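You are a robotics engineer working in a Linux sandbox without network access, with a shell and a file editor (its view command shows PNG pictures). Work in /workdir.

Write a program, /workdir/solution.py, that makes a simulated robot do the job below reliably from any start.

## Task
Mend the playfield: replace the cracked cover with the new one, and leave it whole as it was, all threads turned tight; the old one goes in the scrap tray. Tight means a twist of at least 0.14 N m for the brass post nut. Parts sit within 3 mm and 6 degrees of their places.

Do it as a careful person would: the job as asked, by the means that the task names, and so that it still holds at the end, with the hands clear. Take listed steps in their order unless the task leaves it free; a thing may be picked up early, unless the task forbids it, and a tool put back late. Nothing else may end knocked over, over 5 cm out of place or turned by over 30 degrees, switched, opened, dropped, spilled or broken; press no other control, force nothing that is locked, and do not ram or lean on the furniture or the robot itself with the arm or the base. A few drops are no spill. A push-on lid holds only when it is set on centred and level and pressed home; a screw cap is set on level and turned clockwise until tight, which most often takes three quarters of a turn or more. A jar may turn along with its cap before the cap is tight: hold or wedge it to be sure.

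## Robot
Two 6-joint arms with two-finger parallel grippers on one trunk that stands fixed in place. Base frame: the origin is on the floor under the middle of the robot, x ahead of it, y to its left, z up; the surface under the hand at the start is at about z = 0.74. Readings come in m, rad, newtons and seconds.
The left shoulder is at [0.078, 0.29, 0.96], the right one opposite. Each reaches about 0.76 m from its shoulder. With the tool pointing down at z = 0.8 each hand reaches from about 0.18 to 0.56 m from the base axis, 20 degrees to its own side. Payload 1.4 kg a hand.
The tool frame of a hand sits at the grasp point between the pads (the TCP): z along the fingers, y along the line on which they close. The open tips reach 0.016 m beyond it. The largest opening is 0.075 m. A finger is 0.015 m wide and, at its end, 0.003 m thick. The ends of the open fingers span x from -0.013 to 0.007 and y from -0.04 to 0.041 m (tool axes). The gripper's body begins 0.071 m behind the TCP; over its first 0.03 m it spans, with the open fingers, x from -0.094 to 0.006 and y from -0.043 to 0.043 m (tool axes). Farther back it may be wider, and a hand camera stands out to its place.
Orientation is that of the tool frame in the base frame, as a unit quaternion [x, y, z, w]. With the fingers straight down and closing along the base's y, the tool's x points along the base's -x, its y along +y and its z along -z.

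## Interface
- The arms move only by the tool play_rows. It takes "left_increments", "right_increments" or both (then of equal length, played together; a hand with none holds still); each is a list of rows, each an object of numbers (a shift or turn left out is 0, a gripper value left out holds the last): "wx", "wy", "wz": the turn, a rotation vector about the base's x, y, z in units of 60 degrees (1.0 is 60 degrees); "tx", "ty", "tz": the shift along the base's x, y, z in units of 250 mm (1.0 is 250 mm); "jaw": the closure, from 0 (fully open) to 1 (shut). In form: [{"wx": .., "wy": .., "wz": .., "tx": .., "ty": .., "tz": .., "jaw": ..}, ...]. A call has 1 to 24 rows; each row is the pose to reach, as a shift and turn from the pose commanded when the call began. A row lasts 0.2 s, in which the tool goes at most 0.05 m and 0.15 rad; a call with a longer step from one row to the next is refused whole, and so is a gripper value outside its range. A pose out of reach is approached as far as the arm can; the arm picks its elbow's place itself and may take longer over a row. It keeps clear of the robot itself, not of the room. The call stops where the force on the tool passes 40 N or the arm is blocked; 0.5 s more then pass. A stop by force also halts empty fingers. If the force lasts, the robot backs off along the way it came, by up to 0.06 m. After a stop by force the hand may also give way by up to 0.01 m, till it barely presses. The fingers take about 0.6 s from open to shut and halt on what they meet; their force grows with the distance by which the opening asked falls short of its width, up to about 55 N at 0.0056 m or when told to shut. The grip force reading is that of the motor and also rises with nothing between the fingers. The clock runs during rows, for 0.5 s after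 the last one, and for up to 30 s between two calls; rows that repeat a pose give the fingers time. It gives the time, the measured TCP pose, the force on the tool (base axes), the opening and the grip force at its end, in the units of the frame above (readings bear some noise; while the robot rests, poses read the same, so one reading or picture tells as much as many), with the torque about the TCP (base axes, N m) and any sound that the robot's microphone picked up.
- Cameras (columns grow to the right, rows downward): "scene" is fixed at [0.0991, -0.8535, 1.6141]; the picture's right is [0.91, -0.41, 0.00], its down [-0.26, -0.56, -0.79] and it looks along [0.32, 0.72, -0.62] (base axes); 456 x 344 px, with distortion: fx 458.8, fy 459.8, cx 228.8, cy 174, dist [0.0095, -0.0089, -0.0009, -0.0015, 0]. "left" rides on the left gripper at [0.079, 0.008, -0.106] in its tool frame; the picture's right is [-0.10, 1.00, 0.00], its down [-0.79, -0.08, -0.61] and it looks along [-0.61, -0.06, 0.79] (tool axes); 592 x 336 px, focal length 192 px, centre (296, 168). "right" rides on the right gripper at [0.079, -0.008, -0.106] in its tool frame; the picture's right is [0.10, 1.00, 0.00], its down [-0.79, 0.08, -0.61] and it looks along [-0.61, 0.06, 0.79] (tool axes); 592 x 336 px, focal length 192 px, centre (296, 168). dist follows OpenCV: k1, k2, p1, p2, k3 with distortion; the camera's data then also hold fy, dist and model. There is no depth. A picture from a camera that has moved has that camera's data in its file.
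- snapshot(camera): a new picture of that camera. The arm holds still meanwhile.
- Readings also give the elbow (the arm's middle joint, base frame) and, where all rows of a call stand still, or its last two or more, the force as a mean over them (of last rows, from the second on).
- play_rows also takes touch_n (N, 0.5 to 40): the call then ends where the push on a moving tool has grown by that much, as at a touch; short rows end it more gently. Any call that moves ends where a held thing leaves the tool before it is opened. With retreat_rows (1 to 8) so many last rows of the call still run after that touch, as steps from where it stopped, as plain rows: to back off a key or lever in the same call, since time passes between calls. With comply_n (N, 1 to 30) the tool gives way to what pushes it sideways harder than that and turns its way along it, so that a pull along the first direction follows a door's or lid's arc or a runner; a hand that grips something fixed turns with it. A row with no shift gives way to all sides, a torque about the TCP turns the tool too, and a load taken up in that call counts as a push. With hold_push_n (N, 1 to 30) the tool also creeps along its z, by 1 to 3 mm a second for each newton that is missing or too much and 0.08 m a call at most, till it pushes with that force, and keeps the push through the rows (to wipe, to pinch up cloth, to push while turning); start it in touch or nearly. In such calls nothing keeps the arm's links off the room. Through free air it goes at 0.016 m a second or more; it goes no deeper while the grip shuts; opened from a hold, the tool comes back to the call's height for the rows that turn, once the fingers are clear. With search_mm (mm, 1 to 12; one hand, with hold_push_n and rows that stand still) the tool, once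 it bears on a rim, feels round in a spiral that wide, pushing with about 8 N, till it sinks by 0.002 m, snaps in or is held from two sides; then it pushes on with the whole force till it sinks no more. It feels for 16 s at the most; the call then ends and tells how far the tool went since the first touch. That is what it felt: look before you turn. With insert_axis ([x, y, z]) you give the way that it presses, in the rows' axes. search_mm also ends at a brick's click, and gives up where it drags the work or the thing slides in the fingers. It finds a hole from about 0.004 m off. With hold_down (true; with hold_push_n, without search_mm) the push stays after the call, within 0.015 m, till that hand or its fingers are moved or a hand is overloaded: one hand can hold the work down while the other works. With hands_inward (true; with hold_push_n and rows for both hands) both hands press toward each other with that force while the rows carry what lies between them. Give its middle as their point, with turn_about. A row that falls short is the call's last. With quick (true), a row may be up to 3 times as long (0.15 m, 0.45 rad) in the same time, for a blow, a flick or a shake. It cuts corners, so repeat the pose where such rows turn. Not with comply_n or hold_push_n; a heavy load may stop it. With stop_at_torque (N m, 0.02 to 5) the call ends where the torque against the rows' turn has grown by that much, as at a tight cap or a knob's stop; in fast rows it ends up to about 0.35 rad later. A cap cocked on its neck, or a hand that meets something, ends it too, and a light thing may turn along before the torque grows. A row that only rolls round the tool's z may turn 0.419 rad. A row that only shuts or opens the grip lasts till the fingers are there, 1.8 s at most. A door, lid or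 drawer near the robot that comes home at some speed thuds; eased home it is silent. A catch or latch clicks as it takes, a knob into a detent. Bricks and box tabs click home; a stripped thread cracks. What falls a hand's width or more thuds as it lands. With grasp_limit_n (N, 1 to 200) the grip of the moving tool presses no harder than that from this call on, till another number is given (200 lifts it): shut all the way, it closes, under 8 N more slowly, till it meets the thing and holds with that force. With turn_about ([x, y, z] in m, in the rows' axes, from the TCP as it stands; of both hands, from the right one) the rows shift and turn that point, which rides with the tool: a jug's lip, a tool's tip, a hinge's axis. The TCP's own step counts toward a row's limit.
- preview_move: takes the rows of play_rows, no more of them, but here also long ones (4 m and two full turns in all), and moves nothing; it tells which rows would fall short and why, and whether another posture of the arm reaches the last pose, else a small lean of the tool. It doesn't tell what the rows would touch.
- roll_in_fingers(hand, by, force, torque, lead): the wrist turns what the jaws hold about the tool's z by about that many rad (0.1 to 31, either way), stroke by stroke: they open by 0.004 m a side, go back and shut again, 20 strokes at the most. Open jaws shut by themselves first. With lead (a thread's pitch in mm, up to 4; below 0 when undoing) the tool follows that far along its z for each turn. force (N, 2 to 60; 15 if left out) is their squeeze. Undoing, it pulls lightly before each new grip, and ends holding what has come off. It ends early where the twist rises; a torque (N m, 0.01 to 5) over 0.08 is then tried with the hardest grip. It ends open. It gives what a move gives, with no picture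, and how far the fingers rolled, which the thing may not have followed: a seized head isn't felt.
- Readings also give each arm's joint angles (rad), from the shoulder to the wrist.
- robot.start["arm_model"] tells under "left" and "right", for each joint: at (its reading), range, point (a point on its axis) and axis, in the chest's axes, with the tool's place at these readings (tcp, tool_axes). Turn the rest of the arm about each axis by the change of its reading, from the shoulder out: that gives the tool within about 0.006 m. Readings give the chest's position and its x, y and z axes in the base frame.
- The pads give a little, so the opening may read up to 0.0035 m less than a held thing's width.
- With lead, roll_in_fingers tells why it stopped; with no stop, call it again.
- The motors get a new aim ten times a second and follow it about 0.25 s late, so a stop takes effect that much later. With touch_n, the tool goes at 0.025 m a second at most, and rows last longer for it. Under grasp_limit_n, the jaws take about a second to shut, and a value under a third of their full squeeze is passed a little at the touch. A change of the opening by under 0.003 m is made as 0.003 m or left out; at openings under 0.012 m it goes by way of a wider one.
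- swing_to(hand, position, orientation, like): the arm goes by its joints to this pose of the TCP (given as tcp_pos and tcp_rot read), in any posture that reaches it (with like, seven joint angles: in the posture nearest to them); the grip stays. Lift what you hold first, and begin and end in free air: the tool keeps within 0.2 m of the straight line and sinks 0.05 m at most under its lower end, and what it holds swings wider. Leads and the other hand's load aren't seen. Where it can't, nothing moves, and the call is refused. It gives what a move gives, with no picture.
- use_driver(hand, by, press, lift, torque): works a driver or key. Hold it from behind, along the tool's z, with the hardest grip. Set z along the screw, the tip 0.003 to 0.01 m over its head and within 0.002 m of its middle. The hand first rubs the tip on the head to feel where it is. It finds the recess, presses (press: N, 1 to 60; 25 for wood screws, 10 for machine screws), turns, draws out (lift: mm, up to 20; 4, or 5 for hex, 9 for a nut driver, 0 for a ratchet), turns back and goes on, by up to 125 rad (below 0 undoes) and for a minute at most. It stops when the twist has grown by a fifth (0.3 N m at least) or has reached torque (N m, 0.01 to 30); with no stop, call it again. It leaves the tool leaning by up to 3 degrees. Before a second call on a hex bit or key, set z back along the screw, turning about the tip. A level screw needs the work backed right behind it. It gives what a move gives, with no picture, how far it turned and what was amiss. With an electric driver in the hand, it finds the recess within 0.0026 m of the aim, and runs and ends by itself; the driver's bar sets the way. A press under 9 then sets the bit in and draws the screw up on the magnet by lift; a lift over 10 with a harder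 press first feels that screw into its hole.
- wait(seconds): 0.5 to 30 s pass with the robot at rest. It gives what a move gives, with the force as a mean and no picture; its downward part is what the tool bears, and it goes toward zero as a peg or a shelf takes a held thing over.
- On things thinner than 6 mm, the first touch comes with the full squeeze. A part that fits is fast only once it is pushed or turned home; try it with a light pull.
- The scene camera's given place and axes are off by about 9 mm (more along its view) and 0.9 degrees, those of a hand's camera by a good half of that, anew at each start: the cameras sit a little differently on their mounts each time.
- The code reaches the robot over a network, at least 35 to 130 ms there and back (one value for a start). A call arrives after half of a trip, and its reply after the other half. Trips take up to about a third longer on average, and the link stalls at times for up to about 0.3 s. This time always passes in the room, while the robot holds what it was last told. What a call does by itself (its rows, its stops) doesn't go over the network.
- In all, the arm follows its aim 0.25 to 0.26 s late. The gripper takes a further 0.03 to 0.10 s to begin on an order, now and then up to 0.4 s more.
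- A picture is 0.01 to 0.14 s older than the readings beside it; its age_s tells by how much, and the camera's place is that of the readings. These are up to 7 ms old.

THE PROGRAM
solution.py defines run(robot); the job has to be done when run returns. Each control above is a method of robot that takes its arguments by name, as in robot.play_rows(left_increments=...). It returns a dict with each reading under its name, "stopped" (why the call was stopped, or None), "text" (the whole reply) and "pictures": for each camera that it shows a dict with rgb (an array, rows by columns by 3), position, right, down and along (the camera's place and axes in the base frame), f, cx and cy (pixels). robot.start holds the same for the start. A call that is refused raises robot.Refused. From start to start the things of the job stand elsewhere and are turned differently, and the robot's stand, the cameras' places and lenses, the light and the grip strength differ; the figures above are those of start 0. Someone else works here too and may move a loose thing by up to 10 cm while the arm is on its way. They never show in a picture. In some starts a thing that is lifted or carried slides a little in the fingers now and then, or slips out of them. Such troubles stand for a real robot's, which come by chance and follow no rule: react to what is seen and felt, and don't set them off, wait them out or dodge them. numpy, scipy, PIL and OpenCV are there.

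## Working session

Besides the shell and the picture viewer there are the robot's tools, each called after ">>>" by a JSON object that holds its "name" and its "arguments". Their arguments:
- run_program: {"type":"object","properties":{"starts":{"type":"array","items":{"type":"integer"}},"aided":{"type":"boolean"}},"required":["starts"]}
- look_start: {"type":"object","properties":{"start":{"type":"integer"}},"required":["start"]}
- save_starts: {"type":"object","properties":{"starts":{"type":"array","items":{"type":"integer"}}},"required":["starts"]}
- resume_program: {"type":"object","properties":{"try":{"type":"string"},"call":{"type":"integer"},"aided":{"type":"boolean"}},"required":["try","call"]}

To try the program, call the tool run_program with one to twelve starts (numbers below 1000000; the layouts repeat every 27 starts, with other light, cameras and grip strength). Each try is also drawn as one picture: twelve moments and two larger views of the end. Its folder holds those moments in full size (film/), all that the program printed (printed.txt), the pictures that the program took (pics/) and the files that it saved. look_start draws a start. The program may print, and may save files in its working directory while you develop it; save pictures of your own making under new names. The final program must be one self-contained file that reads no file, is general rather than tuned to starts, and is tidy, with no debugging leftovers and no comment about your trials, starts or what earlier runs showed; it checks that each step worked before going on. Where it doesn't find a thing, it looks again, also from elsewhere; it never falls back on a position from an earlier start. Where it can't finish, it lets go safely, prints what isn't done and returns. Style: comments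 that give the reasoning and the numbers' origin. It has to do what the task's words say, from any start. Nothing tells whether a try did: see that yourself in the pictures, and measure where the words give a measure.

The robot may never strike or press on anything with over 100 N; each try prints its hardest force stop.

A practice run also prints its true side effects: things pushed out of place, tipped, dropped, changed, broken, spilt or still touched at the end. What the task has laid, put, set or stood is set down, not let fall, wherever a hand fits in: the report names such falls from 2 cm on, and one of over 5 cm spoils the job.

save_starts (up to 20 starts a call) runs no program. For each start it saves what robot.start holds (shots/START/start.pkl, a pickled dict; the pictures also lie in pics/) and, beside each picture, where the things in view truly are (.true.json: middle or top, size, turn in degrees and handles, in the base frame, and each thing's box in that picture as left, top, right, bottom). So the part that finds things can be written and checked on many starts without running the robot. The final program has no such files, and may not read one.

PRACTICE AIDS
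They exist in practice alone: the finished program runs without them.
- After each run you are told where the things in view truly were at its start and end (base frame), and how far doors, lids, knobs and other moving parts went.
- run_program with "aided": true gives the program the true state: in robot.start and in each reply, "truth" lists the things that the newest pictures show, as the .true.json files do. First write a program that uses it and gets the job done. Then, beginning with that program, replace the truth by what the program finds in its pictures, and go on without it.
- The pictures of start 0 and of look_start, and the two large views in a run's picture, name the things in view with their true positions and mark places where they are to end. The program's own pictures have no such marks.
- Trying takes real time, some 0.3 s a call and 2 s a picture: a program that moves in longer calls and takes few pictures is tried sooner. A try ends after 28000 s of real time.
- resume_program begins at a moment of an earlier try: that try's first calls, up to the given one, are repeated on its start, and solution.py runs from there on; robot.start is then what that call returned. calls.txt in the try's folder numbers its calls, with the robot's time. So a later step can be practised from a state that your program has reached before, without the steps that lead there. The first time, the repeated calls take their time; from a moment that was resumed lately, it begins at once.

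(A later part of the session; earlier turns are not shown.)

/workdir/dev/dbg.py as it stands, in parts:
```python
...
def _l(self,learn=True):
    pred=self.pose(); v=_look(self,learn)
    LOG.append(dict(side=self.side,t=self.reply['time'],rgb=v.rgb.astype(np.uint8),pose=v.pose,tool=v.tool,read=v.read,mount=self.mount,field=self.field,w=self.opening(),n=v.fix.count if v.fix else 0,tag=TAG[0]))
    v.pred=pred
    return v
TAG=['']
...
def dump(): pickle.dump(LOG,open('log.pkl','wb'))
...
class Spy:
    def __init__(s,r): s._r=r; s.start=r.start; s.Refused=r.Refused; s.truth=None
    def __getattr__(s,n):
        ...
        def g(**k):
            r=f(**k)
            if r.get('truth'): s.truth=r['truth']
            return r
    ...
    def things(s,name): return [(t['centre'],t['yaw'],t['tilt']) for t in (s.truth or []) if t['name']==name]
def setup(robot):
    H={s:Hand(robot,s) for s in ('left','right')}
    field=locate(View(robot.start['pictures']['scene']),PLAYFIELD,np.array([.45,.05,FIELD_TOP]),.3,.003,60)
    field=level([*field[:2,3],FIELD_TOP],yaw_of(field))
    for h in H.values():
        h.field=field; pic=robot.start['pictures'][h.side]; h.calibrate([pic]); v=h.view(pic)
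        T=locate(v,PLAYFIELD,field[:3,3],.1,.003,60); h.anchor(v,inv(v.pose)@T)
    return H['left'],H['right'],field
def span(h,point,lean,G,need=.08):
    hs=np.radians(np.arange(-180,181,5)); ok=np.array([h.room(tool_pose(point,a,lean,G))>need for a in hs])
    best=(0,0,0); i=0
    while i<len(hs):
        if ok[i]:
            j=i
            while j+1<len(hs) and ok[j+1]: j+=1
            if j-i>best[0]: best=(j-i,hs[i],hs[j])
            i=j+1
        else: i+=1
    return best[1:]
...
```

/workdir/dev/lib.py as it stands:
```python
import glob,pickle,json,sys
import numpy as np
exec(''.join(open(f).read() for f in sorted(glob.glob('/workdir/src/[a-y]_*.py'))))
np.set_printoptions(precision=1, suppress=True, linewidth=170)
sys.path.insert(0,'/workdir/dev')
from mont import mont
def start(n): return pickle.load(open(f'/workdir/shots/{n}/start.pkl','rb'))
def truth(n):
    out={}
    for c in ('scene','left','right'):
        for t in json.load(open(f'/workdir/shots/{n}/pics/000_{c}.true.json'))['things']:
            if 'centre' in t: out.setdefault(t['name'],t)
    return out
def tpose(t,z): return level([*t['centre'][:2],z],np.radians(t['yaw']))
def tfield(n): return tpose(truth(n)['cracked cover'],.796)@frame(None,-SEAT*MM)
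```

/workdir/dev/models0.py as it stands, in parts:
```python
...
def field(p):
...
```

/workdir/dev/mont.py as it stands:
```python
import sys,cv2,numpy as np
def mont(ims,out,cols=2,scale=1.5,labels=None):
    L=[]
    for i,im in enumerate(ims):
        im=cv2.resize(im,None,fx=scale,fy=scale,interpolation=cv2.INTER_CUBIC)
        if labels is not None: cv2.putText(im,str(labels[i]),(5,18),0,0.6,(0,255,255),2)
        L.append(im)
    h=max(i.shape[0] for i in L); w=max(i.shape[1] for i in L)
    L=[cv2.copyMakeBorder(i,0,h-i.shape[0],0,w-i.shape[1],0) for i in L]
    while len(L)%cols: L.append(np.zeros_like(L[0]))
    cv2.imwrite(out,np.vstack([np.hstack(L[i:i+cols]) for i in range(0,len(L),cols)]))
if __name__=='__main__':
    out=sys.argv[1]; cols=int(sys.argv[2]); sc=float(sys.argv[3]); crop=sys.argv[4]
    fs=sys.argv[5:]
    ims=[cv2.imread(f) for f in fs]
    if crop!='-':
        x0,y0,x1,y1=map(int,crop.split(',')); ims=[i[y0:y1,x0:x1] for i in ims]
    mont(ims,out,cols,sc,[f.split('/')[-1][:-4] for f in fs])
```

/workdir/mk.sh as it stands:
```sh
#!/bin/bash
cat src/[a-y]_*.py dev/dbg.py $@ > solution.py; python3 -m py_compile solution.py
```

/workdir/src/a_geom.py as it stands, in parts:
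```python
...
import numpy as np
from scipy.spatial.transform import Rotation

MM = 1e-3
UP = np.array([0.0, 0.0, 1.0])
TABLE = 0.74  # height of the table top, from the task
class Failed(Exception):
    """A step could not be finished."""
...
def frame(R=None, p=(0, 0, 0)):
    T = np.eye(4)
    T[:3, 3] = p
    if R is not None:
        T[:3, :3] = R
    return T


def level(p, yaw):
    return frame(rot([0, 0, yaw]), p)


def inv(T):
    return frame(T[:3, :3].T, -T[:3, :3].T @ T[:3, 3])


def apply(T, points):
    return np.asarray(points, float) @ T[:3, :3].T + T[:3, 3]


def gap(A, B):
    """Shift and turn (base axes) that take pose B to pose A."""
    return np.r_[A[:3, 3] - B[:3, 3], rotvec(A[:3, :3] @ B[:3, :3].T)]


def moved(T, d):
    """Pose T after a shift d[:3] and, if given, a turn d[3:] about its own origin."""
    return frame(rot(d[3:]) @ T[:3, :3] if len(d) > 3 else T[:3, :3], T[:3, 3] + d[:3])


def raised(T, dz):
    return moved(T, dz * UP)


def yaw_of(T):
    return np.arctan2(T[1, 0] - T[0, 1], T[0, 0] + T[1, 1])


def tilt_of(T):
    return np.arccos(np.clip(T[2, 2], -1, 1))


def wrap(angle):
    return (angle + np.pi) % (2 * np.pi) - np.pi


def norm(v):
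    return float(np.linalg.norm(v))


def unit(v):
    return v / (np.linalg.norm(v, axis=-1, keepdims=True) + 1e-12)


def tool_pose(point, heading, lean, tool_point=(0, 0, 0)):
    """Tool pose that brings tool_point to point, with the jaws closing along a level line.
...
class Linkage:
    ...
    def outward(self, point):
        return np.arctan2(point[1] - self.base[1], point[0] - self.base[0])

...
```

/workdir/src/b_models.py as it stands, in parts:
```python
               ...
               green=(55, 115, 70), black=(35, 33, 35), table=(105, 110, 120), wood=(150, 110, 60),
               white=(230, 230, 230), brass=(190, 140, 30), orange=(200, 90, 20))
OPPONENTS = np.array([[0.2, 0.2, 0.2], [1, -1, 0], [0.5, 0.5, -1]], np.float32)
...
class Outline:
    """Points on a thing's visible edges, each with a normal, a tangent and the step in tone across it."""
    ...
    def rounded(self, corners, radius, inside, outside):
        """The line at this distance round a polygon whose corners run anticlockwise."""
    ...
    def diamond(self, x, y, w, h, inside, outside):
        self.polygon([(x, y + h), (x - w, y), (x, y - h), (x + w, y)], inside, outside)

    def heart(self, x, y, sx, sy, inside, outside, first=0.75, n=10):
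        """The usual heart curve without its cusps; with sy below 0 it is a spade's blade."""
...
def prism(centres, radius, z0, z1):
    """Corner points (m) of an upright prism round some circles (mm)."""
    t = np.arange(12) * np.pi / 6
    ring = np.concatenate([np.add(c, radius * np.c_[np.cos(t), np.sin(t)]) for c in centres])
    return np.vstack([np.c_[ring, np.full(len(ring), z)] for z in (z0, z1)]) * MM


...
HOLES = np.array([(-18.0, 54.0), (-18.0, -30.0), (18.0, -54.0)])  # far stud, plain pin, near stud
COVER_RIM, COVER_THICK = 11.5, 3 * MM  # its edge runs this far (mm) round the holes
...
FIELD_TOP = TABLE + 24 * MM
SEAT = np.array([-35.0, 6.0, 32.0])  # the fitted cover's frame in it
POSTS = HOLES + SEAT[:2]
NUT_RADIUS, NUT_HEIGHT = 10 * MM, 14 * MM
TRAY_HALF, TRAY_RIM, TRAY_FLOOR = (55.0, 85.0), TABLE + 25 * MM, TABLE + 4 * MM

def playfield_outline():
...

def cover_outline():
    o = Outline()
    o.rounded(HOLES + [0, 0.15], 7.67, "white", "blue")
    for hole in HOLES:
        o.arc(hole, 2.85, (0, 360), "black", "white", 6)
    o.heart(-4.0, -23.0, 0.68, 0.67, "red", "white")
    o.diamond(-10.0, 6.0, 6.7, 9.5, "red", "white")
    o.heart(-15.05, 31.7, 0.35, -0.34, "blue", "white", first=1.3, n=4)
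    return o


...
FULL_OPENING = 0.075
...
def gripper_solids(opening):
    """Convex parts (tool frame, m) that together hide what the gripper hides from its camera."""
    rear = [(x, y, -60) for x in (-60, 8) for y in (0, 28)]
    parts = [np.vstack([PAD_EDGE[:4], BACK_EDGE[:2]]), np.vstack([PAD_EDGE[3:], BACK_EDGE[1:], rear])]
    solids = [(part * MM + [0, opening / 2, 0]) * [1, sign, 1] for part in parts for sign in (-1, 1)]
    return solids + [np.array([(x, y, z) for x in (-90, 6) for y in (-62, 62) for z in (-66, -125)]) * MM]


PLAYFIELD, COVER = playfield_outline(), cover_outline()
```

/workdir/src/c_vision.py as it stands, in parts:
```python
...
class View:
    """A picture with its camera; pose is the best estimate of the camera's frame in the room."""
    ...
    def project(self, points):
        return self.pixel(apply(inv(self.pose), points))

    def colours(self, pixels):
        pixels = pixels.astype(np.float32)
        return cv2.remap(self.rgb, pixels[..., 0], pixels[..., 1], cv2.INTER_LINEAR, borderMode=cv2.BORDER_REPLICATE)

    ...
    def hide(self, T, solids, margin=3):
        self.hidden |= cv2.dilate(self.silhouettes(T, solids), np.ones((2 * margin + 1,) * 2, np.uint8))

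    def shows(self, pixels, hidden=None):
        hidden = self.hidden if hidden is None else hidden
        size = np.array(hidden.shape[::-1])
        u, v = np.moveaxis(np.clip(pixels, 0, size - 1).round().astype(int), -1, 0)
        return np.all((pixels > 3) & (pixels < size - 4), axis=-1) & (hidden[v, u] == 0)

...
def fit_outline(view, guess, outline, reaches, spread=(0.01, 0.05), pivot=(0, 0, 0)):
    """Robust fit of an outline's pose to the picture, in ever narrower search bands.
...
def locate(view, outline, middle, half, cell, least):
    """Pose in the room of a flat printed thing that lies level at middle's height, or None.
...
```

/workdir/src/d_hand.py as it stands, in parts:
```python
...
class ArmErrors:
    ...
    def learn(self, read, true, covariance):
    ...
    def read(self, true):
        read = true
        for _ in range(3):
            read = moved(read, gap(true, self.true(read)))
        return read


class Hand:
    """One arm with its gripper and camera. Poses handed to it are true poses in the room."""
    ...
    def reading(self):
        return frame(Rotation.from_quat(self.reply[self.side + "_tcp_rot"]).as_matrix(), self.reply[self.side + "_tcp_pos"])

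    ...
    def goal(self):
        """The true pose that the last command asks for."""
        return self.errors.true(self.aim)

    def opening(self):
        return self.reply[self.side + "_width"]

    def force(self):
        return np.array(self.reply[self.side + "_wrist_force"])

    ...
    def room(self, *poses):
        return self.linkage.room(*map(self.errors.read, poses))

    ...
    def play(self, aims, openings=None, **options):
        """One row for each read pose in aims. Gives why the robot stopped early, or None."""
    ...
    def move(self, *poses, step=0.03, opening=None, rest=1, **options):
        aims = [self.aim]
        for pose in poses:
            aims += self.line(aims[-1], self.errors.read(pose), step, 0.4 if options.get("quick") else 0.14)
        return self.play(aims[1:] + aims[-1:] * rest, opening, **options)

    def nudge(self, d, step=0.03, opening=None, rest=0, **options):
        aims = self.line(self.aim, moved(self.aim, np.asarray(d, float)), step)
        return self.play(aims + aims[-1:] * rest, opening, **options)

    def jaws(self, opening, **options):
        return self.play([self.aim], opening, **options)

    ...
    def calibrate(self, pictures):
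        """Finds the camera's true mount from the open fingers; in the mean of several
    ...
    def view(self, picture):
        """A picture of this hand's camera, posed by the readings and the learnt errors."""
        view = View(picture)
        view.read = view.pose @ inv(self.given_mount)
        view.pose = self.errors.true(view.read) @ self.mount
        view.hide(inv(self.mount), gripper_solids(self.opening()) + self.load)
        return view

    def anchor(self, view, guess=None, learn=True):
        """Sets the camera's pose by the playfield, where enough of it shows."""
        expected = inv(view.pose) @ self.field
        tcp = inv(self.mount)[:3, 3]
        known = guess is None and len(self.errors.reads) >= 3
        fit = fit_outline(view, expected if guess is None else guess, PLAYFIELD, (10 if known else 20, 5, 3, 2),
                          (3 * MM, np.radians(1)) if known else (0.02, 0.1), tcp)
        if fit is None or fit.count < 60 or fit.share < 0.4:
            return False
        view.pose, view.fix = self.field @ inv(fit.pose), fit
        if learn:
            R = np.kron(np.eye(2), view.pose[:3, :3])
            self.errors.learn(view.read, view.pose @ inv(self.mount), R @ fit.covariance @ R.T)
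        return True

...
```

>>> {"name": "resume_program", "arguments": {"try": "009_start0", "call": 96, "aided": true}}

```text
start 0: the program ran to its end; ended at 298 s after 69 calls; force stops 0; side effects: sl nut1 is still touched; picture: runs/012_start0/film.png
truly, at the start (base frame, m): new cover middle [0.388, 0.198, 0.755], turned -79.0 degrees; brass post nut middle [0.543, 0.084, 0.803], turned -78.0 degrees; brass post nut middle [0.445, 0.027, 0.803], turned -78.0 degrees; cracked cover middle [0.494, 0.056, 0.794], turned -78.0 degrees; scrap top [0.535, -0.176, 0.744], turned -78.0 degrees; cover rest middle [0.38, 0.202, 0.747], turned -79.0 degrees; scrap tray middle [0.535, -0.176, 0.752], turned -78.0 degrees
truly, at the end (base frame, m): new cover middle [0.388, 0.198, 0.755], turned -79.0 degrees; brass post nut middle [0.445, 0.027, 0.806], turned -147.0 degrees; cracked cover middle [0.494, 0.056, 0.794], turned -78.0 degrees; scrap top [0.535, -0.176, 0.744], turned -78.0 degrees; cover rest middle [0.38, 0.202, 0.747], turned -79.0 degrees; scrap tray middle [0.535, -0.176, 0.752], turned -78.0 degrees; playfield leaflet middle [0.734, 0.069, 0.873], turned -78.0 degrees; long shooter spring middle [0.573, -0.434, 0.784], turned -78.0 degrees
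3.2] [-0.5 -0.3 -0. ] ([0.448, 0.025, 0.817], -69.0, 1)
      down [ 3.2 -1.9  7.5] [-0.7 -0.5  0. ] ([0.448, 0.026, 0.813], -70.0, 0) [ 4.  -3.5  9. ] 
(0, 2) above [-1.   1.3 -3.5] [-0.3  0.2  0. ] ([0.444, 0.029, 0.818], -70.0, 1)
      down [-0.1 -0.2  2.6] [-0.8 -0.3  0.1] ([0.445, 0.027, 0.808], -70.0, 0) [-3.8  2.6  0.2] 
(0, -3) above [ 0.9 -3.1  0. ] [-0.9 -0.4  0. ] ([0.446, 0.024, 0.821], -70.0, 0)
      down [-0.  -4.   7.8] [-0.7 -0.2  0. ] ([0.445, 0.023, 0.813], -70.0, 0) [-1.8  0.9  8.2] 
(0, 4) above [-3.   1.1 -3.9] [-0.5  0.3  0.2] ([0.442, 0.028, 0.817], -70.0, 1)
      down [-0.1 -0.1  2.8] [-1.  -0.5  0.2] ([0.445, 0.027, 0.808], -70.0, 0) [-4.5  2.9  1.6] 
(-2, 0) above [-2.  -0.9 -3.4] [-0.7  0.   0. ] ([0.443, 0.026, 0.818], -70.0, 0)
      down [-3.  -1.2  7.6] [-0.9 -0.2 -0. ] ([0.442, 0.026, 0.813], -70.0, 1) [-1.7  2.5  8.2] 
(-3.5, 0) above [-3.8 -1.  -3.6] [-0.6  0.1  0.1] ([0.441, 0.026, 0.818], -70.0, 1)
      down [-4.6 -0.7  7.4] [-0.7 -0.1  0. ] ([0.44, 0.027, 0.813], -70.0, 1) [ 3.7 -2.   9.9] 
turn 0.14 t257 read-aim [-0.1 -0.1 -1.2] [0.4 0.3 0.7] F [-5.7  4.1 -1.9] Mz 0.03 w 19.1 g 9.4 
     [ 0.4  0.  -1.8] [0.3 0.5 0.7] ([0.445, 0.027, 0.807], 91.0, 0)
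 back t265 read-aim [-0.8 -0.6 -1.9] [-0.3 -0.2  0.1] F [ 3.4 -2.9 -1.8] Mz -0.01 w 32.2 g 0.0 
     [-1.4 -1.6 -2.4] [-0.3 -0.2 -0.1] ([0.445, 0.027, 0.807], 91.0, 0)
time 16.100000000000023
turn 0.25 t270 read-aim [ 0.7  0.6 -0.8] [ 0.8 -0.1  0.8] F [-4.3  4.2 -0.3] Mz 0.06 w 19.0 g 26.8 
     [ 1.7  1.4 -1.4] [ 0.7 -0.1  0.9] ([0.445, 0.027, 0.807], -108.0, 0)
 back t276 read-aim [-0.2 -0.5 -2.3] [-0.5 -0.  -0. ] F [ 5.1 -4.6 -1. ] Mz -0.02 w 32.0 g 0.1 
     [-1.4 -2.2 -2.7] [-0.5 -0.  -0.4] ([0.445, 0.027, 0.807], -108.0, 0)
time 10.399999999999977
turn 0.35 t280 read-aim [ 0.8  0.7 -2. ] [ 0.8 -0.1  0.6] F [-4.4  3.8 -3.7] Mz 0.04 w 19.0 g 26.3 
     [ 1.9  1.6 -2.9] [ 0.9 -0.   0.6] ([0.445, 0.027, 0.807], 53.0, 0)
 back t284 read-aim [-0.1 -1.2 -0.7] [-0.4 -0.1  0. ] F [-4.8  2.9 -1.2] Mz -0.04 w 31.9 g 0.1 
     [ 0.  -2.  -0.5] [-0.4 -0.2 -0. ] ([0.445, 0.027, 0.807], 53.0, 0)
time 8.800000000000011
turn 0.40 t290 read-aim [ 0.6  0.1 -1.8] [ 0.7 -0.   0.8] F [ 0.1 -0.2 -0.5] Mz 0.04 w 18.8 g 26.2 
     [ 1.2  0.9 -2.9] [0.7 0.2 0.8] ([0.445, 0.027, 0.806], -147.0, 0)
 back t296 read-aim [-0.2 -1.7 -0.9] [-0.5 -0.3  0.1] F [-3.4  1.9 -1.1] Mz -0.03 w 31.8 g 0.0 
     [-0.4 -2.6 -1.1] [-0.6 -0.2 -0. ] ([0.445, 0.027, 0.806], -147.0, 0)
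time 11.699999999999989
```

```bash
cd /workdir; head -16 runs/012_start0/printed.txt | cut -c1-140
```

```text
(2, 0) above [ 0.8 -1.4  0.6] [-0.5 -0.3  0.1] ([0.446, 0.026, 0.821], -68.0, 1)
      down [-0.3 -0.6  3.6] [-0.3 -0.1 -0. ] ([0.445, 0.027, 0.808], -69.0, 0) [ 3.3 -1.4  4.3] 
(3, 0) above [ 2.3 -2.2 -1.3] [-0.5 -0.5 -0. ] ([0.447, 0.025, 0.819], -69.0, 1)
      down [-0.2 -0.5  3.8] [-0.2  0.1 -0.1] ([0.445, 0.027, 0.808], -69.0, 0) [-6.   3.7  2.7] 
(4, 0) above [ 3.5 -2.1 -3.2] [-0.5 -0.3 -0. ] ([0.448, 0.025, 0.817], -69.0, 1)
      down [ 3.2 -1.9  7.5] [-0.7 -0.5  0. ] ([0.448, 0.026, 0.813], -70.0, 0) [ 4.  -3.5  9. ] 
(0, 2) above [-1.   1.3 -3.5] [-0.3  0.2  0. ] ([0.444, 0.029, 0.818], -70.0, 1)
      down [-0.1 -0.2  2.6] [-0.8 -0.3  0.1] ([0.445, 0.027, 0.808], -70.0, 0) [-3.8  2.6  0.2] 
(0, -3) above [ 0.9 -3.1  0. ] [-0.9 -0.4  0. ] ([0.446, 0.024, 0.821], -70.0, 0)
      down [-0.  -4.   7.8] [-0.7 -0.2  0. ] ([0.445, 0.023, 0.813], -70.0, 0) [-1.8  0.9  8.2] 
(0, 4) above [-3.   1.1 -3.9] [-0.5  0.3  0.2] ([0.442, 0.028, 0.817], -70.0, 1)
      down [-0.1 -0.1  2.8] [-1.  -0.5  0.2] ([0.445, 0.027, 0.808], -70.0, 0) [-4.5  2.9  1.6] 
(-2, 0) above [-2.  -0.9 -3.4] [-0.7  0.   0. ] ([0.443, 0.026, 0.818], -70.0, 0)
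      down [-3.  -1.2  7.6] [-0.9 -0.2 -0. ] ([0.442, 0.026, 0.813], -70.0, 1) [-1.7  2.5  8.2] 
(-3.5, 0) above [-3.8 -1.  -3.6] [-0.6  0.1  0.1] ([0.441, 0.026, 0.818], -70.0, 1)
      down [-4.6 -0.7  7.4] [-0.7 -0.1  0. ] ([0.44, 0.027, 0.813], -70.0, 1) [ 3.7 -2.   9.9] 
```

```bash
cd /workdir
python3 - <<'EOF'
s=open('src/c_vision.py').read()
s=s.rstrip('\n')+'''


def warm_mask(view, hues, least):
    """How surely each pixel has a hue in this band (0 is red, 1 yellow) and at least this saturation."""
    r, g, b = np.moveaxis(cv2.GaussianBlur(view.rgb, (0, 0), 0.6), -1, 0)
    hue, saturation = (g - b) / np.maximum(r - b, 1), (r - b) / (r + 4)
    return np.clip((saturation - least) / 0.2 + 0.5, 0, 1) * (hue > hues[0]) * (hue < hues[1]) * (view.hidden == 0)


def blobs(mask, least):
    """Middle pixels of a mask's patches of at least this area, the largest first."""
    _, _, stats, middles = cv2.connectedComponentsWithStats((mask > 0.5).astype(np.uint8))
    return [middles[1 + k] for k in np.argsort(-stats[1:, 4]) if stats[1 + k, 4] >= least]


def fit_solid(view, mask, solid, guess, freedoms):
    """Fits a convex solid's silhouette to a mask; the pose may change by the rows of freedoms.

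    Gives the pose and a score up to 1: how much of the silhouette the mask fills, less
    how much of a ring round it. A solid that is mostly hidden scores 0.
    """
    corners = view.project(apply(guess, solid))
    size = np.ptp(corners, axis=0).max()
    if not 4 < size < 600:
        return guess, 0.0
    stride, low, high = max(1, int(size / 30)), corners.min(0) - 0.4 * size, corners.max(0) + 0.4 * size
    grid = np.mgrid[int(low[0]):int(high[0]):stride, int(low[1]):int(high[1]):stride].reshape(2, -1).T
    shown = view.shows(grid)
    if shown.sum() < 30:
        return guess, 0.0
    seen = mask[grid[shown, 1], grid[shown, 0]]

    def distance(values, pixels):
        hull = cv2.convexHull(view.project(apply(moved(guess, values @ freedoms), solid)).astype(np.float32))[:, 0]
        normals = unit((np.roll(hull, -1, axis=0) - hull)[:, ::-1] * [1, -1])
        return (pixels @ normals.T - (hull * normals).sum(1)).max(1) / stride

    def residuals(values):
        return np.r_[0.5 - 0.5 * np.tanh(distance(values - 1, grid[shown]) / 1.2) - seen, 0.3 * (values - 1)]

    # The values are counted from 1, since the solver's trial steps are relative.
    values = least_squares(residuals, np.ones(len(freedoms)), diff_step=0.01, max_nfev=25, ftol=1e-3).x - 1
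    d = distance(values, grid)
    inside, ring = d[shown] < -1, (d[shown] > 1) & (d[shown] < 4)
    if inside.sum() < max(4, 0.35 * (d < -1).sum()) or ring.sum() < 10:
        return guess, 0.0
    return moved(guess, values @ freedoms), seen[inside].mean() - seen[ring].mean()


def find_tray(view):
    """The scrap tray's frame (middle of its floor, y along its length), or None."""
    mask = warm_mask(view, (0.12, 0.56), 0.55)
    freedoms = np.diag([0.02, 0.02, 0, 0, 0, 0.3])[[0, 1, 5]]
    fits = [fit_solid(view, mask, TRAY, level(view.on_level(pixel, TRAY_FLOOR), yaw), freedoms)
            for pixel in blobs(mask, 300)[:2] for yaw in np.arange(3) * np.pi / 3]
    pose, score = max(fits, key=lambda fit: fit[1], default=(None, 0))
    return pose if score > 0.7 else None
'''
s=s.replace('''    def colours(self, pixels):''','''    def on_level(self, pixel, z):
        """Where the pixel's ray meets this height."""
        ray = self.pose[:3, :3] @ np.r_[(pixel - self.centre) / self.focal, 1]
        return self.pose[:3, 3] + ray * (z - self.pose[2, 3]) / min(ray[2], -1e-3)

    def colours(self, pixels):''')
open('src/c_vision.py','w').write(s)
s=open('src/a_geom.py').read()
s=s.replace("from scipy.spatial","from scipy.optimize import least_squares\nfrom scipy.spatial"); open('src/a_geom.py','w').write(s)
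s=open('src/b_models.py').read()
s=s.replace('''PLAYFIELD, COVER = playfield_outline(), cover_outline()
''','''PLAYFIELD, COVER = playfield_outline(), cover_outline()
TRAY = prism([(x, y) for x in (-45, 45) for y in (-75, 75)], 10, -4, 21)
NUT = prism([(0, 0)], 10.1, -7, 7)
''')
open('src/b_models.py','w').write(s)
EOF
cat > dev/t1.py <<'EOF'
exec(open('/workdir/dev/lib.py').read())
import time
ims=[];E=[]
for n in range(40):
    s=start(n); v=View(s['pictures']['scene']); F=tfield(n)
    g=inv(v.pose)@F; fit=fit_outline(v,g,PLAYFIELD,(14,6,3,2),(.01,.02)); v.pose=F@inv(fit.pose)
    t=time.time(); T=find_tray(v); t=time.time()-t; tt=tpose(truth(n)['scrap tray'],.744)
    if T is None: print(n,'none')
    else:
        d=gap(T,tt); E.append([d[0]*1e3,d[1]*1e3,np.degrees(wrap(2*d[5])/2),t])
    if T is None or n<4:
        m=warm_mask(v,(.12,.56),.55); ims+= [v.rgb.astype(np.uint8)[...,::-1].copy(),cv2.cvtColor((m*255).astype(np.uint8),cv2.COLOR_GRAY2BGR)]
E=np.array(E); print(E.mean(0),E.std(0),np.abs(E).max(0))
mont(ims[:16],'v/a.png',4,.9)
EOF
python3 dev/t1.py
```

```text
7 none
24 none
34 none
[ 3.9  2.1 -0.2  0.1] [0.8 0.8 0.8 0. ] [6.  5.  4.5 0.3]
```

View /workdir/v/a.png

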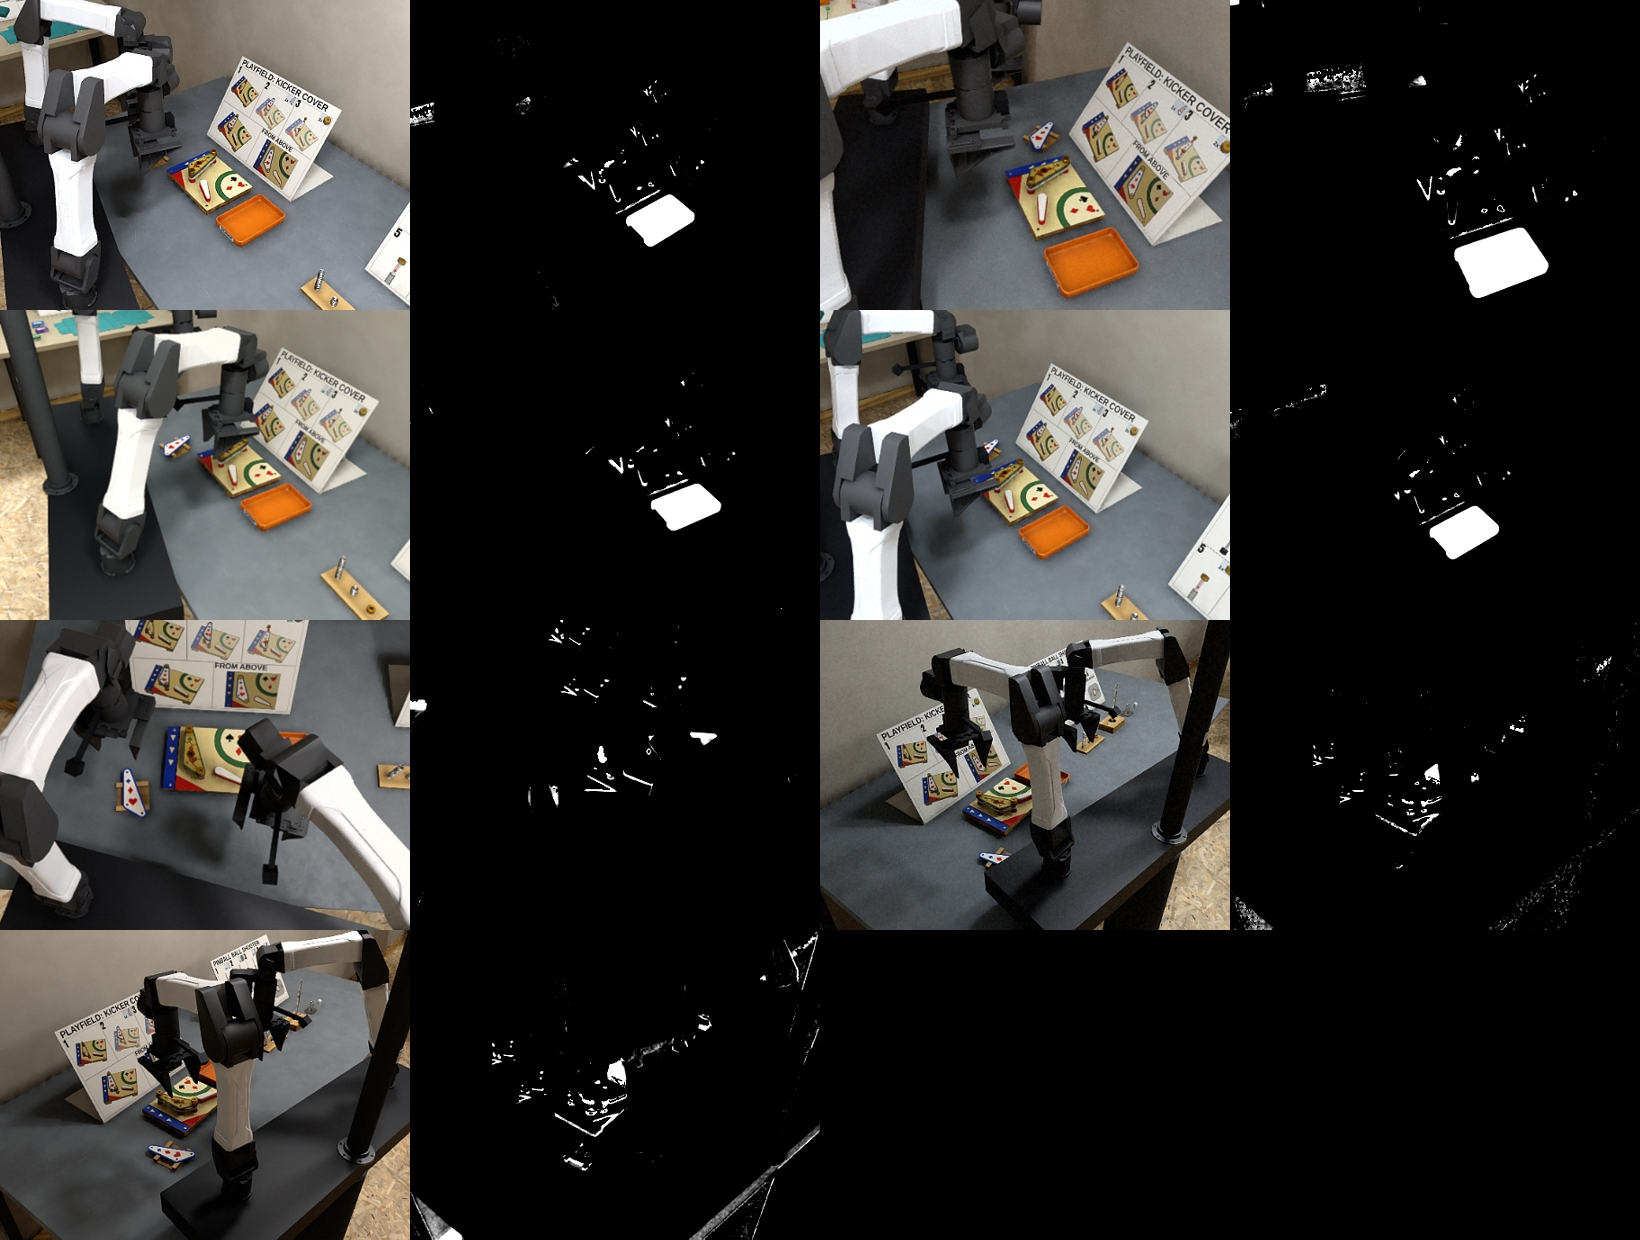

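```bash
cd /workdir && python3 - <<'EOF'
s=open('src/b_models.py').read()
s=s.replace('''TRAY = prism([(x, y) for x in (-45, 45) for y in (-75, 75)], 10, -4, 21)
''','''TRAY = np.vstack([prism([(x, y) for x in (-45, 45) for y in (-75, 75)], *part) for part in ((10, 18, 21), (3, -2, 18))])
''')
s=s.replace('''def cover_outline():
    o = Outline()
    o.rounded(HOLES + [0, 0.15], 7.67, "white", "blue")
    for hole in HOLES:
        o.arc(hole, 2.85, (0, 360), "black", "white", 6)
    o.heart(-4.0, -23.0, 0.68, 0.67, "red", "white")
    o.diamond(-10.0, 6.0, 6.7, 9.5, "red", "white")
    o.heart(-15.05, 31.7, 0.35, -0.34, "blue", "white", first=1.3, n=4)
    return o
''','''def cover_outline(face, border, print_):
    o = Outline()
    o.rounded(HOLES + [0, 0.15], 7.67, face, border)
    for hole in HOLES:
        o.arc(hole, 2.85, (0, 360), "black", face, 6)
    o.heart(-4.0, -23.0, 0.68, 0.67, print_, face)
    o.diamond(-10.0, 6.0, 6.7, 9.5, print_, face)
    o.heart(-15.05, 31.7, 0.35, -0.34, border, face, first=1.3, n=4)
    return o
''')
s=s.replace('PLAYFIELD, COVER = playfield_outline(), cover_outline()','''PLAYFIELD = playfield_outline()
NEW_COVER, OLD_COVER = cover_outline("white", "blue", "red"), cover_outline("yellowed", "moss", "rust")''')
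s=s.replace('''brass=(190, 140, 30), orange=(200, 90, 20))''','''yellowed=(150, 120, 50), moss=(65, 80, 50), rust=(110, 55, 28))''')
s=s.replace('''TRAY_HALF, TRAY_RIM, TRAY_FLOOR = (55.0, 85.0), TABLE + 25 * MM, TABLE + 4 * MM''','''PITCH, STUD_HEIGHT = 0.8 * MM, 10 * MM  # an M5 thread; the studs' tapered tips stand this far above the cover
REST_TOP, TRAY_FLOOR = TABLE + 14 * MM, TABLE + 4 * MM''')
open('src/b_models.py','w').write(s)

s=open('src/c_vision.py').read()
s=s.rstrip('\n')+'''


def brass_mask(view):
    return warm_mask(view, (0.2, 0.95), 0.66)


def fit_nut(view, centre, mask=None):
    """(pose, score) of an upright nut near this centre, at the same height."""
    mask = brass_mask(view) if mask is None else mask
    return fit_solid(view, mask, NUT, frame(None, centre), np.eye(2, 6) * 5 * MM)
'''
open('src/c_vision.py','w').write(s)

s=open('src/d_hand.py').read()
s=s.replace('''    def jaws(self, opening, **options):
''','''    def travel(self, target, height, opening=None):
        """Goes up to this height at least, over, and down to target."""
        for _ in range(3):  # a stretch out of reach on the way only breaks off the call
            ends = [raised(T, max(0, height - T[2, 3])) for T in (self.goal(), target)]
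            stopped = self.move(*ends, target, opening=opening)
            if stopped != "out of reach":
                break
        return stopped

    def jaws(self, opening, **options):
''')
old=s[s.index("    def anchor(self"):]
new='''    def anchor(self, view, learn=True):
        """Sets the camera's pose by the playfield, where enough of it shows."""
        guess, known = inv(view.pose) @ self.field, len(self.errors.reads) >= 3
        if not self.errors.reads:  # an arm that has learnt nothing may be centimetres off
            found = locate(view, PLAYFIELD, self.field[:3, 3], 0.1, 3 * MM, 60)
            if found is None:
                return
            guess = inv(view.pose) @ found
        fit = fit_outline(view, guess, PLAYFIELD, (10 if known else 20, 5, 3, 2),
                          (3 * MM, np.radians(1)) if known else (0.02, 0.1), inv(self.mount)[:3, 3])
        if fit is None or fit.count < 60 or fit.share < 0.4:
            return
        view.pose, view.fix = self.field @ inv(fit.pose), fit
        if learn:
            R = np.kron(np.eye(2), view.pose[:3, :3])
            self.errors.learn(view.read, view.pose @ inv(self.mount), R @ fit.covariance @ R.T)

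    def look(self, learn=True):
        """A new picture. Learn only in free air: a push bends the arm unseen by its readings."""
        view = self.view(self.robot.snapshot(camera=self.side)["pictures"][self.side])
        self.anchor(view, learn)
        view.tool = view.pose @ inv(self.mount)
        return view
'''
s=s.replace(old,new); open('src/d_hand.py','w').write(s)

s=open('dev/dbg.py').read()
s=s[:s.index("def setup(robot)")]+s[s.index("def span(h"):]
open('dev/dbg.py','w').write(s)
EOF
cat > src/e_job.py <<'EOF'


# ---------------------------------------------------------------- the job

PAD = np.array([0, 0, 10 * MM])  # the spot between the pads that takes things, 5.6 mm short of the tips
COVER_TOP = FIELD_TOP + SEAT[2] * MM
CLEAR = COVER_TOP + 0.05  # the TCP's height between places: the tips pass 2 cm over the nuts
NUT_OPENING = 0.034
LEANS = np.radians(np.arange(10, 51, 5))


def grip_pose(point, heading, lean):
    return tool_pose(point, heading, lean, PAD)


def tip_depth(lean):
    """How far the fingertips' lowest corner lies below the spot PAD."""
    return 5.6 * MM * np.cos(lean) + 6.5 * MM * np.sin(lean)


def nut_grip(foot, heading, lean):
    """Tool pose for an upright nut whose underside's middle is foot: the tips stay 4 mm above that."""
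    return grip_pose(foot + (tip_depth(lean) + 4 * MM) * UP, heading, lean)


class Wrench:
    """Strokes of one hand round a stud.

    The jaws close along a level line and the hand swings about the stud's own axis, so it
    may lean as much as its reach needs. The lean is the one that leaves the longest stroke.
    """

    def __init__(self, hand, foot):
        self.hand, self.foot = hand, foot
        out, step = hand.linkage.outward(foot), np.radians(10)
        plans = []
        for lean in LEANS[:6]:
            def fits(heading):
                return hand.room(*(nut_grip(foot + dz * UP, heading, lean) for dz in (0, 0.035))) > 0.1
            ends = [next((k for k in range(11) if not fits(out + sign * k * step)), 11) - 1 for sign in (-1, 1)]
            plans.append((sum(ends) * step - 2 * lean, lean, out - ends[0] * step, out + ends[1] * step))
        _, self.lean, self.right, self.left = max(plans)
        self.swing = self.left - self.right
        if self.swing < 0.5:
            raise Failed("a stud is out of reach")

    def pose(self, heading, rise):
        return nut_grip(self.foot + rise * UP, heading, self.lean)

    def arc(self, start, end, rise, rise_after):
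        """Read poses for quick rows of up to 0.3 rad."""
        n = int(np.ceil(abs(end - start) / 0.3))
        return [self.hand.errors.read(self.pose(*at)) for at in np.linspace((start, rise), (end, rise_after), n + 1)]

    def turn(self, start, end, rise, squeeze):
        """Shuts the jaws on the nut and turns it, following the thread. Gives its new rise."""
        after = rise + PITCH * (end - start) / (2 * np.pi)
        aims = self.arc(start, end, rise, after)
        self.hand.play([self.hand.aim] + aims[1:], 0, quick=True, grasp_limit_n=squeeze)
        return after

    def reset(self, start, end, rise):
        """Opens the jaws and swings them back round the nut."""
        aims = self.arc(start, end, rise, rise)
        self.hand.play(aims[:1] * 2 + aims + aims[-1:], [None] * 2 + [NUT_OPENING] * (len(aims) + 1), quick=True)

    def comes_up(self):
        """A light pull. The arm gives 2 N for each mm, so 6 mm make about 12 N on a nut that is fast."""
        start = self.hand.reading()[2, 3]
        for least in (2 * MM, 7 * MM):
            self.hand.nudge(6 * MM * UP, 3 * MM, rest=1)
            if self.hand.reading()[2, 3] - start < least:
                return False
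        return True

    def drag(self, rise):
        """Mean twist against six small clockwise steps; the pads stick and slip, so one says little."""
        twists = []
        for heading in self.left - np.minimum(self.swing / 7, 0.17) * np.arange(1, 8):
            self.hand.move(self.pose(heading, rise), rest=0)
            twists.append(self.hand.twist())
        return np.mean(twists[1:]), heading


def holds_nut(hand):
    return 0.015 < hand.opening() < 0.022


class Job:
    def __init__(self, robot):
        self.robot = robot
        self.left, self.right = Hand(robot, "left"), Hand(robot, "right")
        self.field = None
        self.parked = []
        self.turns = {}

    def spot(self, x, y, z):
        """The point at x, y (mm) in the playfield's frame and at the height z."""
        return apply(self.field, [x * MM, y * MM, z - FIELD_TOP])

    def park(self, hand):
        side = np.sign(hand.linkage.base[1])
        hand.travel(tool_pose([0.25, 0.33 * side, 0.96], 0, LEANS[0]), CLEAR + 0.04, FULL_OPENING)

    def survey(self):
        start = self.robot.start
        found = locate(View(start["pictures"]["scene"]), PLAYFIELD, np.array([0.45, 0.05, FIELD_TOP]), 0.3, 3 * MM, 60)
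        if found is None:
            raise Failed("the playfield was not found")
        self.field = level([*found[:2, 3], FIELD_TOP], yaw_of(found))
        self.seat = self.field @ frame(None, SEAT * MM)
        for hand in (self.left, self.right):
            hand.field = self.field
            hand.calibrate([start["pictures"][hand.side]])
            hand.anchor(hand.view(start["pictures"][hand.side]))
        self.park(self.right)
        self.left.travel(grip_pose(self.spot(-20, -20, CLEAR + 0.03), self.left.linkage.outward(self.field[:3, 3]), 0.4), CLEAR)
        self.left.look()

    def settle(self, hand, target, tolerance):
        """Moves to target and takes out what the camera still shows amiss."""
        hand.move(target, step=0.01)
        for _ in range(3):
            view = hand.look()
            error = gap(target, view.tool)
            if norm(error[:2]) < tolerance and abs(error[2]) < 2 * MM:
                break
            hand.nudge(error[:3], 0.01, rest=1)
        return view

    # -- nuts

    def unscrew(self, post):
        hand = self.left
        wrench = Wrench(hand, self.spot(*POSTS[post], COVER_TOP))
        for heading in np.linspace(wrench.left, wrench.right, 3):  # learns the arm's errors over the stroke
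            hand.travel(wrench.pose(heading, 0.03), COVER_TOP + 0.035, NUT_OPENING)
            hand.look()
        self.settle(hand, wrench.pose(wrench.right, 0), 3 * MM)
        rise = 0
        while True:
            rise = wrench.turn(wrench.right, wrench.left, rise, 200 if rise == 0 else 30)
            if not holds_nut(hand):
                raise Failed("no nut between the fingers")
            if wrench.comes_up():
                break
            if rise > STUD_HEIGHT:
                raise Failed("a nut does not come off")
            wrench.reset(wrench.left, wrench.right, rise)
        self.turns[post] = rise
        foot = self.spot(0 + 45 * len(self.parked), -122, TABLE)
        heading = hand.linkage.outward(foot) / 2
        hand.travel(nut_grip(foot + 0.012 * UP, heading, wrench.lean), COVER_TOP + 0.04)
        hand.look()
        hand.move(nut_grip(foot - 2 * MM * UP, heading, wrench.lean), step=4 * MM)
        hand.jaws(NUT_OPENING)
        hand.move(nut_grip(foot + 0.03 * UP, heading, wrench.lean))
        view = hand.look()
        pose, score = fit_nut(view, foot + NUT_HEIGHT / 2 * UP)
        note("parked", (pose[:3, 3] - foot) / MM, score)
        self.parked.append(pose[:3, 3])

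    def screw_on(self, post):
        hand = self.left
        wrench = Wrench(hand, self.spot(*POSTS[post], COVER_TOP))
        centre = self.parked.pop()
        heading = hand.linkage.outward(centre) / 2
        for dz in (0.04, 0.018):
            hand.travel(nut_grip(centre + (dz - NUT_HEIGHT / 2) * UP, heading, wrench.lean), CLEAR if dz > 0.03 else 0, NUT_OPENING)
            pose, score = fit_nut(hand.look(), centre)
            note("nut", (pose[:3, 3] - centre) / MM, score)
            centre = pose[:3, 3]
        self.settle(hand, nut_grip(centre - NUT_HEIGHT / 2 * UP, heading, wrench.lean), 1.5 * MM)
        hand.jaws(0, grasp_limit_n=30)
        view = hand.look(False)
        pose, score = fit_nut(view, centre)
        held = apply(inv(view.tool), pose[:3, 3] - NUT_HEIGHT / 2 * UP)
        note("held", held / MM, score, hand.opening())

        def over(rise):
            T = wrench.pose(wrench.left, rise)
            return moved(T, wrench.foot + rise * UP - apply(T, held))
        hand.travel(over(STUD_HEIGHT + 6 * MM), COVER_TOP + 0.04)
        view = self.settle(hand, over(STUD_HEIGHT + 6 * MM), 1.2 * MM)
        pose, score = fit_nut(view, apply(view.tool, held) + NUT_HEIGHT / 2 * UP)
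        note("held over stud", (pose[:3, 3] - apply(view.tool, held)) / MM, score)
        hand.nudge(-(STUD_HEIGHT + 5 * MM) * UP, 3 * MM, rest=1)
        view = hand.look(False)
        rise = apply(view.tool, held)[2] - COVER_TOP
        note("sunk to", rise / MM, hand.force())
        rise = wrench.turn(wrench.left, wrench.right, 3 * MM, 30) + 1.8 * MM
        if wrench.comes_up():
            raise Failed("the thread did not catch")
        done = wrench.swing
        while True:
            wrench.reset(wrench.right, wrench.left, max(rise, 0))
            rise = wrench.turn(wrench.left, wrench.right, max(rise, 0), 30)
            done += wrench.swing
            if done * PITCH / 2 / np.pi >= self.turns[post] - 0.01 * MM:
                break
        wrench.reset(wrench.right, wrench.left, 0)
        idle, _ = wrench.drag(0)
        hand.move(wrench.pose(wrench.left, 0))
        hand.jaws(0, grasp_limit_n=36)
        twist, heading = wrench.drag(0)
        note("twist", twist, idle)
        hand.jaws(NUT_OPENING)
        hand.move(wrench.pose(heading, 0.035))
        hand.look()

    # -- covers

    def scrap_old_cover(self):
        hand = self.right
        self.park(self.left)

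        def grip(cover, lean):
            return cover @ grip_pose(np.array([-5.4, -23, 0]) * MM + (tip_depth(lean) - 7 * MM) * UP, np.radians(106), lean)
        lean = next((a for a in LEANS if hand.room(grip(self.seat, a), raised(grip(self.seat, a), 0.03)) > 0.08), LEANS[-1])
        note("lean", np.degrees(lean))
        tray = None
        for x, y, z in ((150, -20, 0.1), (60, -40, 0.09)):
            point = self.spot(x, y, FIELD_TOP + z)
            hand.travel(grip_pose(point, yaw_of(self.field) + np.pi / 2, 0.5), CLEAR)
            found = find_tray(hand.look())
            note("tray", found is not None and apply(inv(self.field), found[:3, 3]) / MM)
            tray = found if found is not None else tray
        hand.travel(raised(grip(self.seat, lean), 0.03), CLEAR, 0.066)
        view = hand.look()
        self.settle(hand, raised(grip(self.seat, lean), 0.012), 2 * MM)
        self.settle(hand, grip(self.seat, lean), 3 * MM)
        hand.jaws(0, grasp_limit_n=20)
        view = hand.look(False)
        held = inv(view.tool) @ self.seat
        note("gripped", hand.opening())
        hand.nudge(0.025 * UP, 4 * MM)
        hand.look()
        if np.cos(yaw_of(tray) - yaw_of(self.field)) < 0:
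            tray = tray @ level([0, 0, 0], np.pi)
        lean = min(lean, np.radians(30))
        place = tray @ frame(None, [3 * MM, 0, 8 * MM])
        hand.travel(raised(grip(place, lean), 0.045), COVER_TOP + 0.03)
        found = find_tray(hand.look())
        note("tray", found is not None and apply(inv(self.field), found[:3, 3]) / MM)
        hand.move(grip(place, lean), step=8 * MM)
        hand.look(False)
        hand.jaws(0.064)
        hand.move(raised(grip(place, lean), 0.06))
        hand.look()
        self.park(hand)

    def fit_cover(self, view, guess, spread=(4 * MM, 0.05)):
        local = inv(view.pose) @ guess
        fit = fit_outline(view, local, NEW_COVER, (8, 4, 2, 2), spread, local[:3, 3])
        note("  cover fit", fit and (fit.count, round(fit.share, 2)))
        return view.pose @ fit.pose if fit and fit.count >= 30 and fit.share > 0.5 else None

    def fit_new_cover(self):
        hand = self.left
        point = self.spot(-190, -60, CLEAR + 0.06)
        hand.travel(grip_pose(point, hand.linkage.outward(point), LEANS[0]), CLEAR, FULL_OPENING)
        cover = locate(hand.look(), NEW_COVER, self.spot(-190, -50, REST_TOP + COVER_THICK), 0.16, 1.6 * MM, 40)
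        if cover is None:
            raise Failed("the new cover was not found")

        def grip(cover, lean):
            cover = level(cover[:3, 3], yaw_of(cover))
            return cover @ grip_pose(np.array([-8, -5, 0]) * MM + (tip_depth(lean) - 7.5 * MM) * UP, np.radians(99.2), lean)
        lean = max(LEANS[:5], key=lambda a: min(0.25, hand.room(*(raised(grip(c, a), dz) for c in (cover, self.seat) for dz in (0, 0.04)))) - 0.1 * a)
        note("lean", np.degrees(lean), cover[:3, 3] / MM)
        for dz in (0.045, 0.014, 0):
            hand.travel(raised(grip(cover, lean), dz), 0, 0.064)
            view = hand.look()
            cover = self.fit_cover(view, cover)
            note("cover", cover[:3, 3] / MM, np.degrees(tilt_of(cover)), gap(raised(grip(cover, lean), dz), view.tool)[:3] / MM)
        hand.jaws(0, grasp_limit_n=20)
        note("gripped", hand.opening())
        hand.nudge(0.02 * UP, 6 * MM)
        view = hand.look()
        held = inv(view.tool) @ self.fit_cover(view, raised(cover, 0.02))
        above = STUD_HEIGHT + COVER_THICK + 5 * MM
        hand.load = [apply(held, prism(HOLES, COVER_RIM, -3, 0))]
        hand.travel(raised(self.seat, above + 5 * MM) @ inv(held), COVER_TOP + 0.035)
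        for attempt in range(5):
            view = hand.look()
            view.hidden[:] = 0
            view.hide(inv(hand.mount), gripper_solids(hand.opening()))
            cover = self.fit_cover(view, view.tool @ held)
            held = inv(view.tool) @ cover
            error = gap(raised(self.seat, above), cover)
            note("error", error[:3] / MM, np.degrees(error[3:]))
            if attempt and norm(error[:2]) < 0.8 * MM and norm(error[3:]) < 0.015:
                break
            hand.nudge(gap(raised(self.seat, above) @ inv(held), view.tool), rest=1)
        for drop in (above / 2, above / 2 + 1 * MM):
            hand.nudge(-drop * UP, 3 * MM, rest=1)
            view = hand.look(False)
            view.hidden[:] = 0
            view.hide(inv(hand.mount), gripper_solids(hand.opening()))
            cover = self.fit_cover(view, view.tool @ held)
            error = gap(self.seat, cover)
            note("down", error[:3] / MM, np.degrees(error[3:]), hand.force())
        hand.load = []
        hand.jaws(0.064)
        hand.nudge(0.04 * UP, 0.01)
        error = gap(self.seat, self.fit_cover(hand.look(), self.seat))
        note("seated", error[:3] / MM, np.degrees(error[3:]))


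def work(robot):
    job = Job(robot)
    job.survey()
    for post in (2, 0):
        job.unscrew(post)
    job.scrap_old_cover()
    job.fit_new_cover()
    for post in (0, 2):
        job.screw_on(post)
    job.park(job.left)
EOF
python3 - <<'EOF'
s=open('/workdir/dev/dbg.py').read()
s=s.replace("w=self.opening(),","w=self.opening(),truth=getattr(self.robot,'truth',None),load=list(self.load),call=CALLS[0],")
s=s.replace("            r=f(**k)\n","            r=f(**k); CALLS[0]+=1; CALLS[1]=r.get('time',CALLS[1])\n            if r.get('stopped') or 'out of reach' in r['text'] or 'sound' in r['text']: note('!!',n,[l[:150] for l in r['text'].split('\\n') if not l.startswith(('left_','right_','time','chest'))])\n")
s=s.replace("s.truth=None","s.truth=r.start.get('truth')")
s+='''
CALLS=[0,0]
def note(*a): print('[%d t%.0f]'%tuple(CALLS),*[('%.3f'%x if isinstance(x,float) else x) for x in a])
def trace(cls,*names):
    for n in names:
        def mk(f,n):
            def g(self,*a,**k):
                TAG[0]=n; note('>>',n,*[x for x in a if isinstance(x,(int,str))]); return f(self,*a,**k)
            return g
        setattr(cls,n,mk(getattr(cls,n),n))
'''
open('/workdir/dev/dbg.py','w').write(s)
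EOF
cat > dev/main.py <<'EOF'
trace(Job,'survey','unscrew','scrap_old_cover','fit_new_cover','screw_on')
_wi=Wrench.__init__
def _w(s,*a): _wi(s,*a); note('wrench',np.degrees([s.lean,s.right,s.left]))
Wrench.__init__=_w
_cu=Wrench.comes_up
def _c(s):
    z=s.hand.reading()[2,3]; tw=s.hand.twist(); r=_cu(s); print('  pull %.1f(%.2f)'%((s.hand.reading()[2,3]-z)*1e3,tw),end='\n' if r else ''); return r
Wrench.comes_up=_c
def run(robot):
    import traceback
    try: work(Spy(robot))
    except Exception: print(traceback.format_exc()[-700:])
    dump()
EOF
./mk.sh dev/main.py
```

```text
(no output)
```

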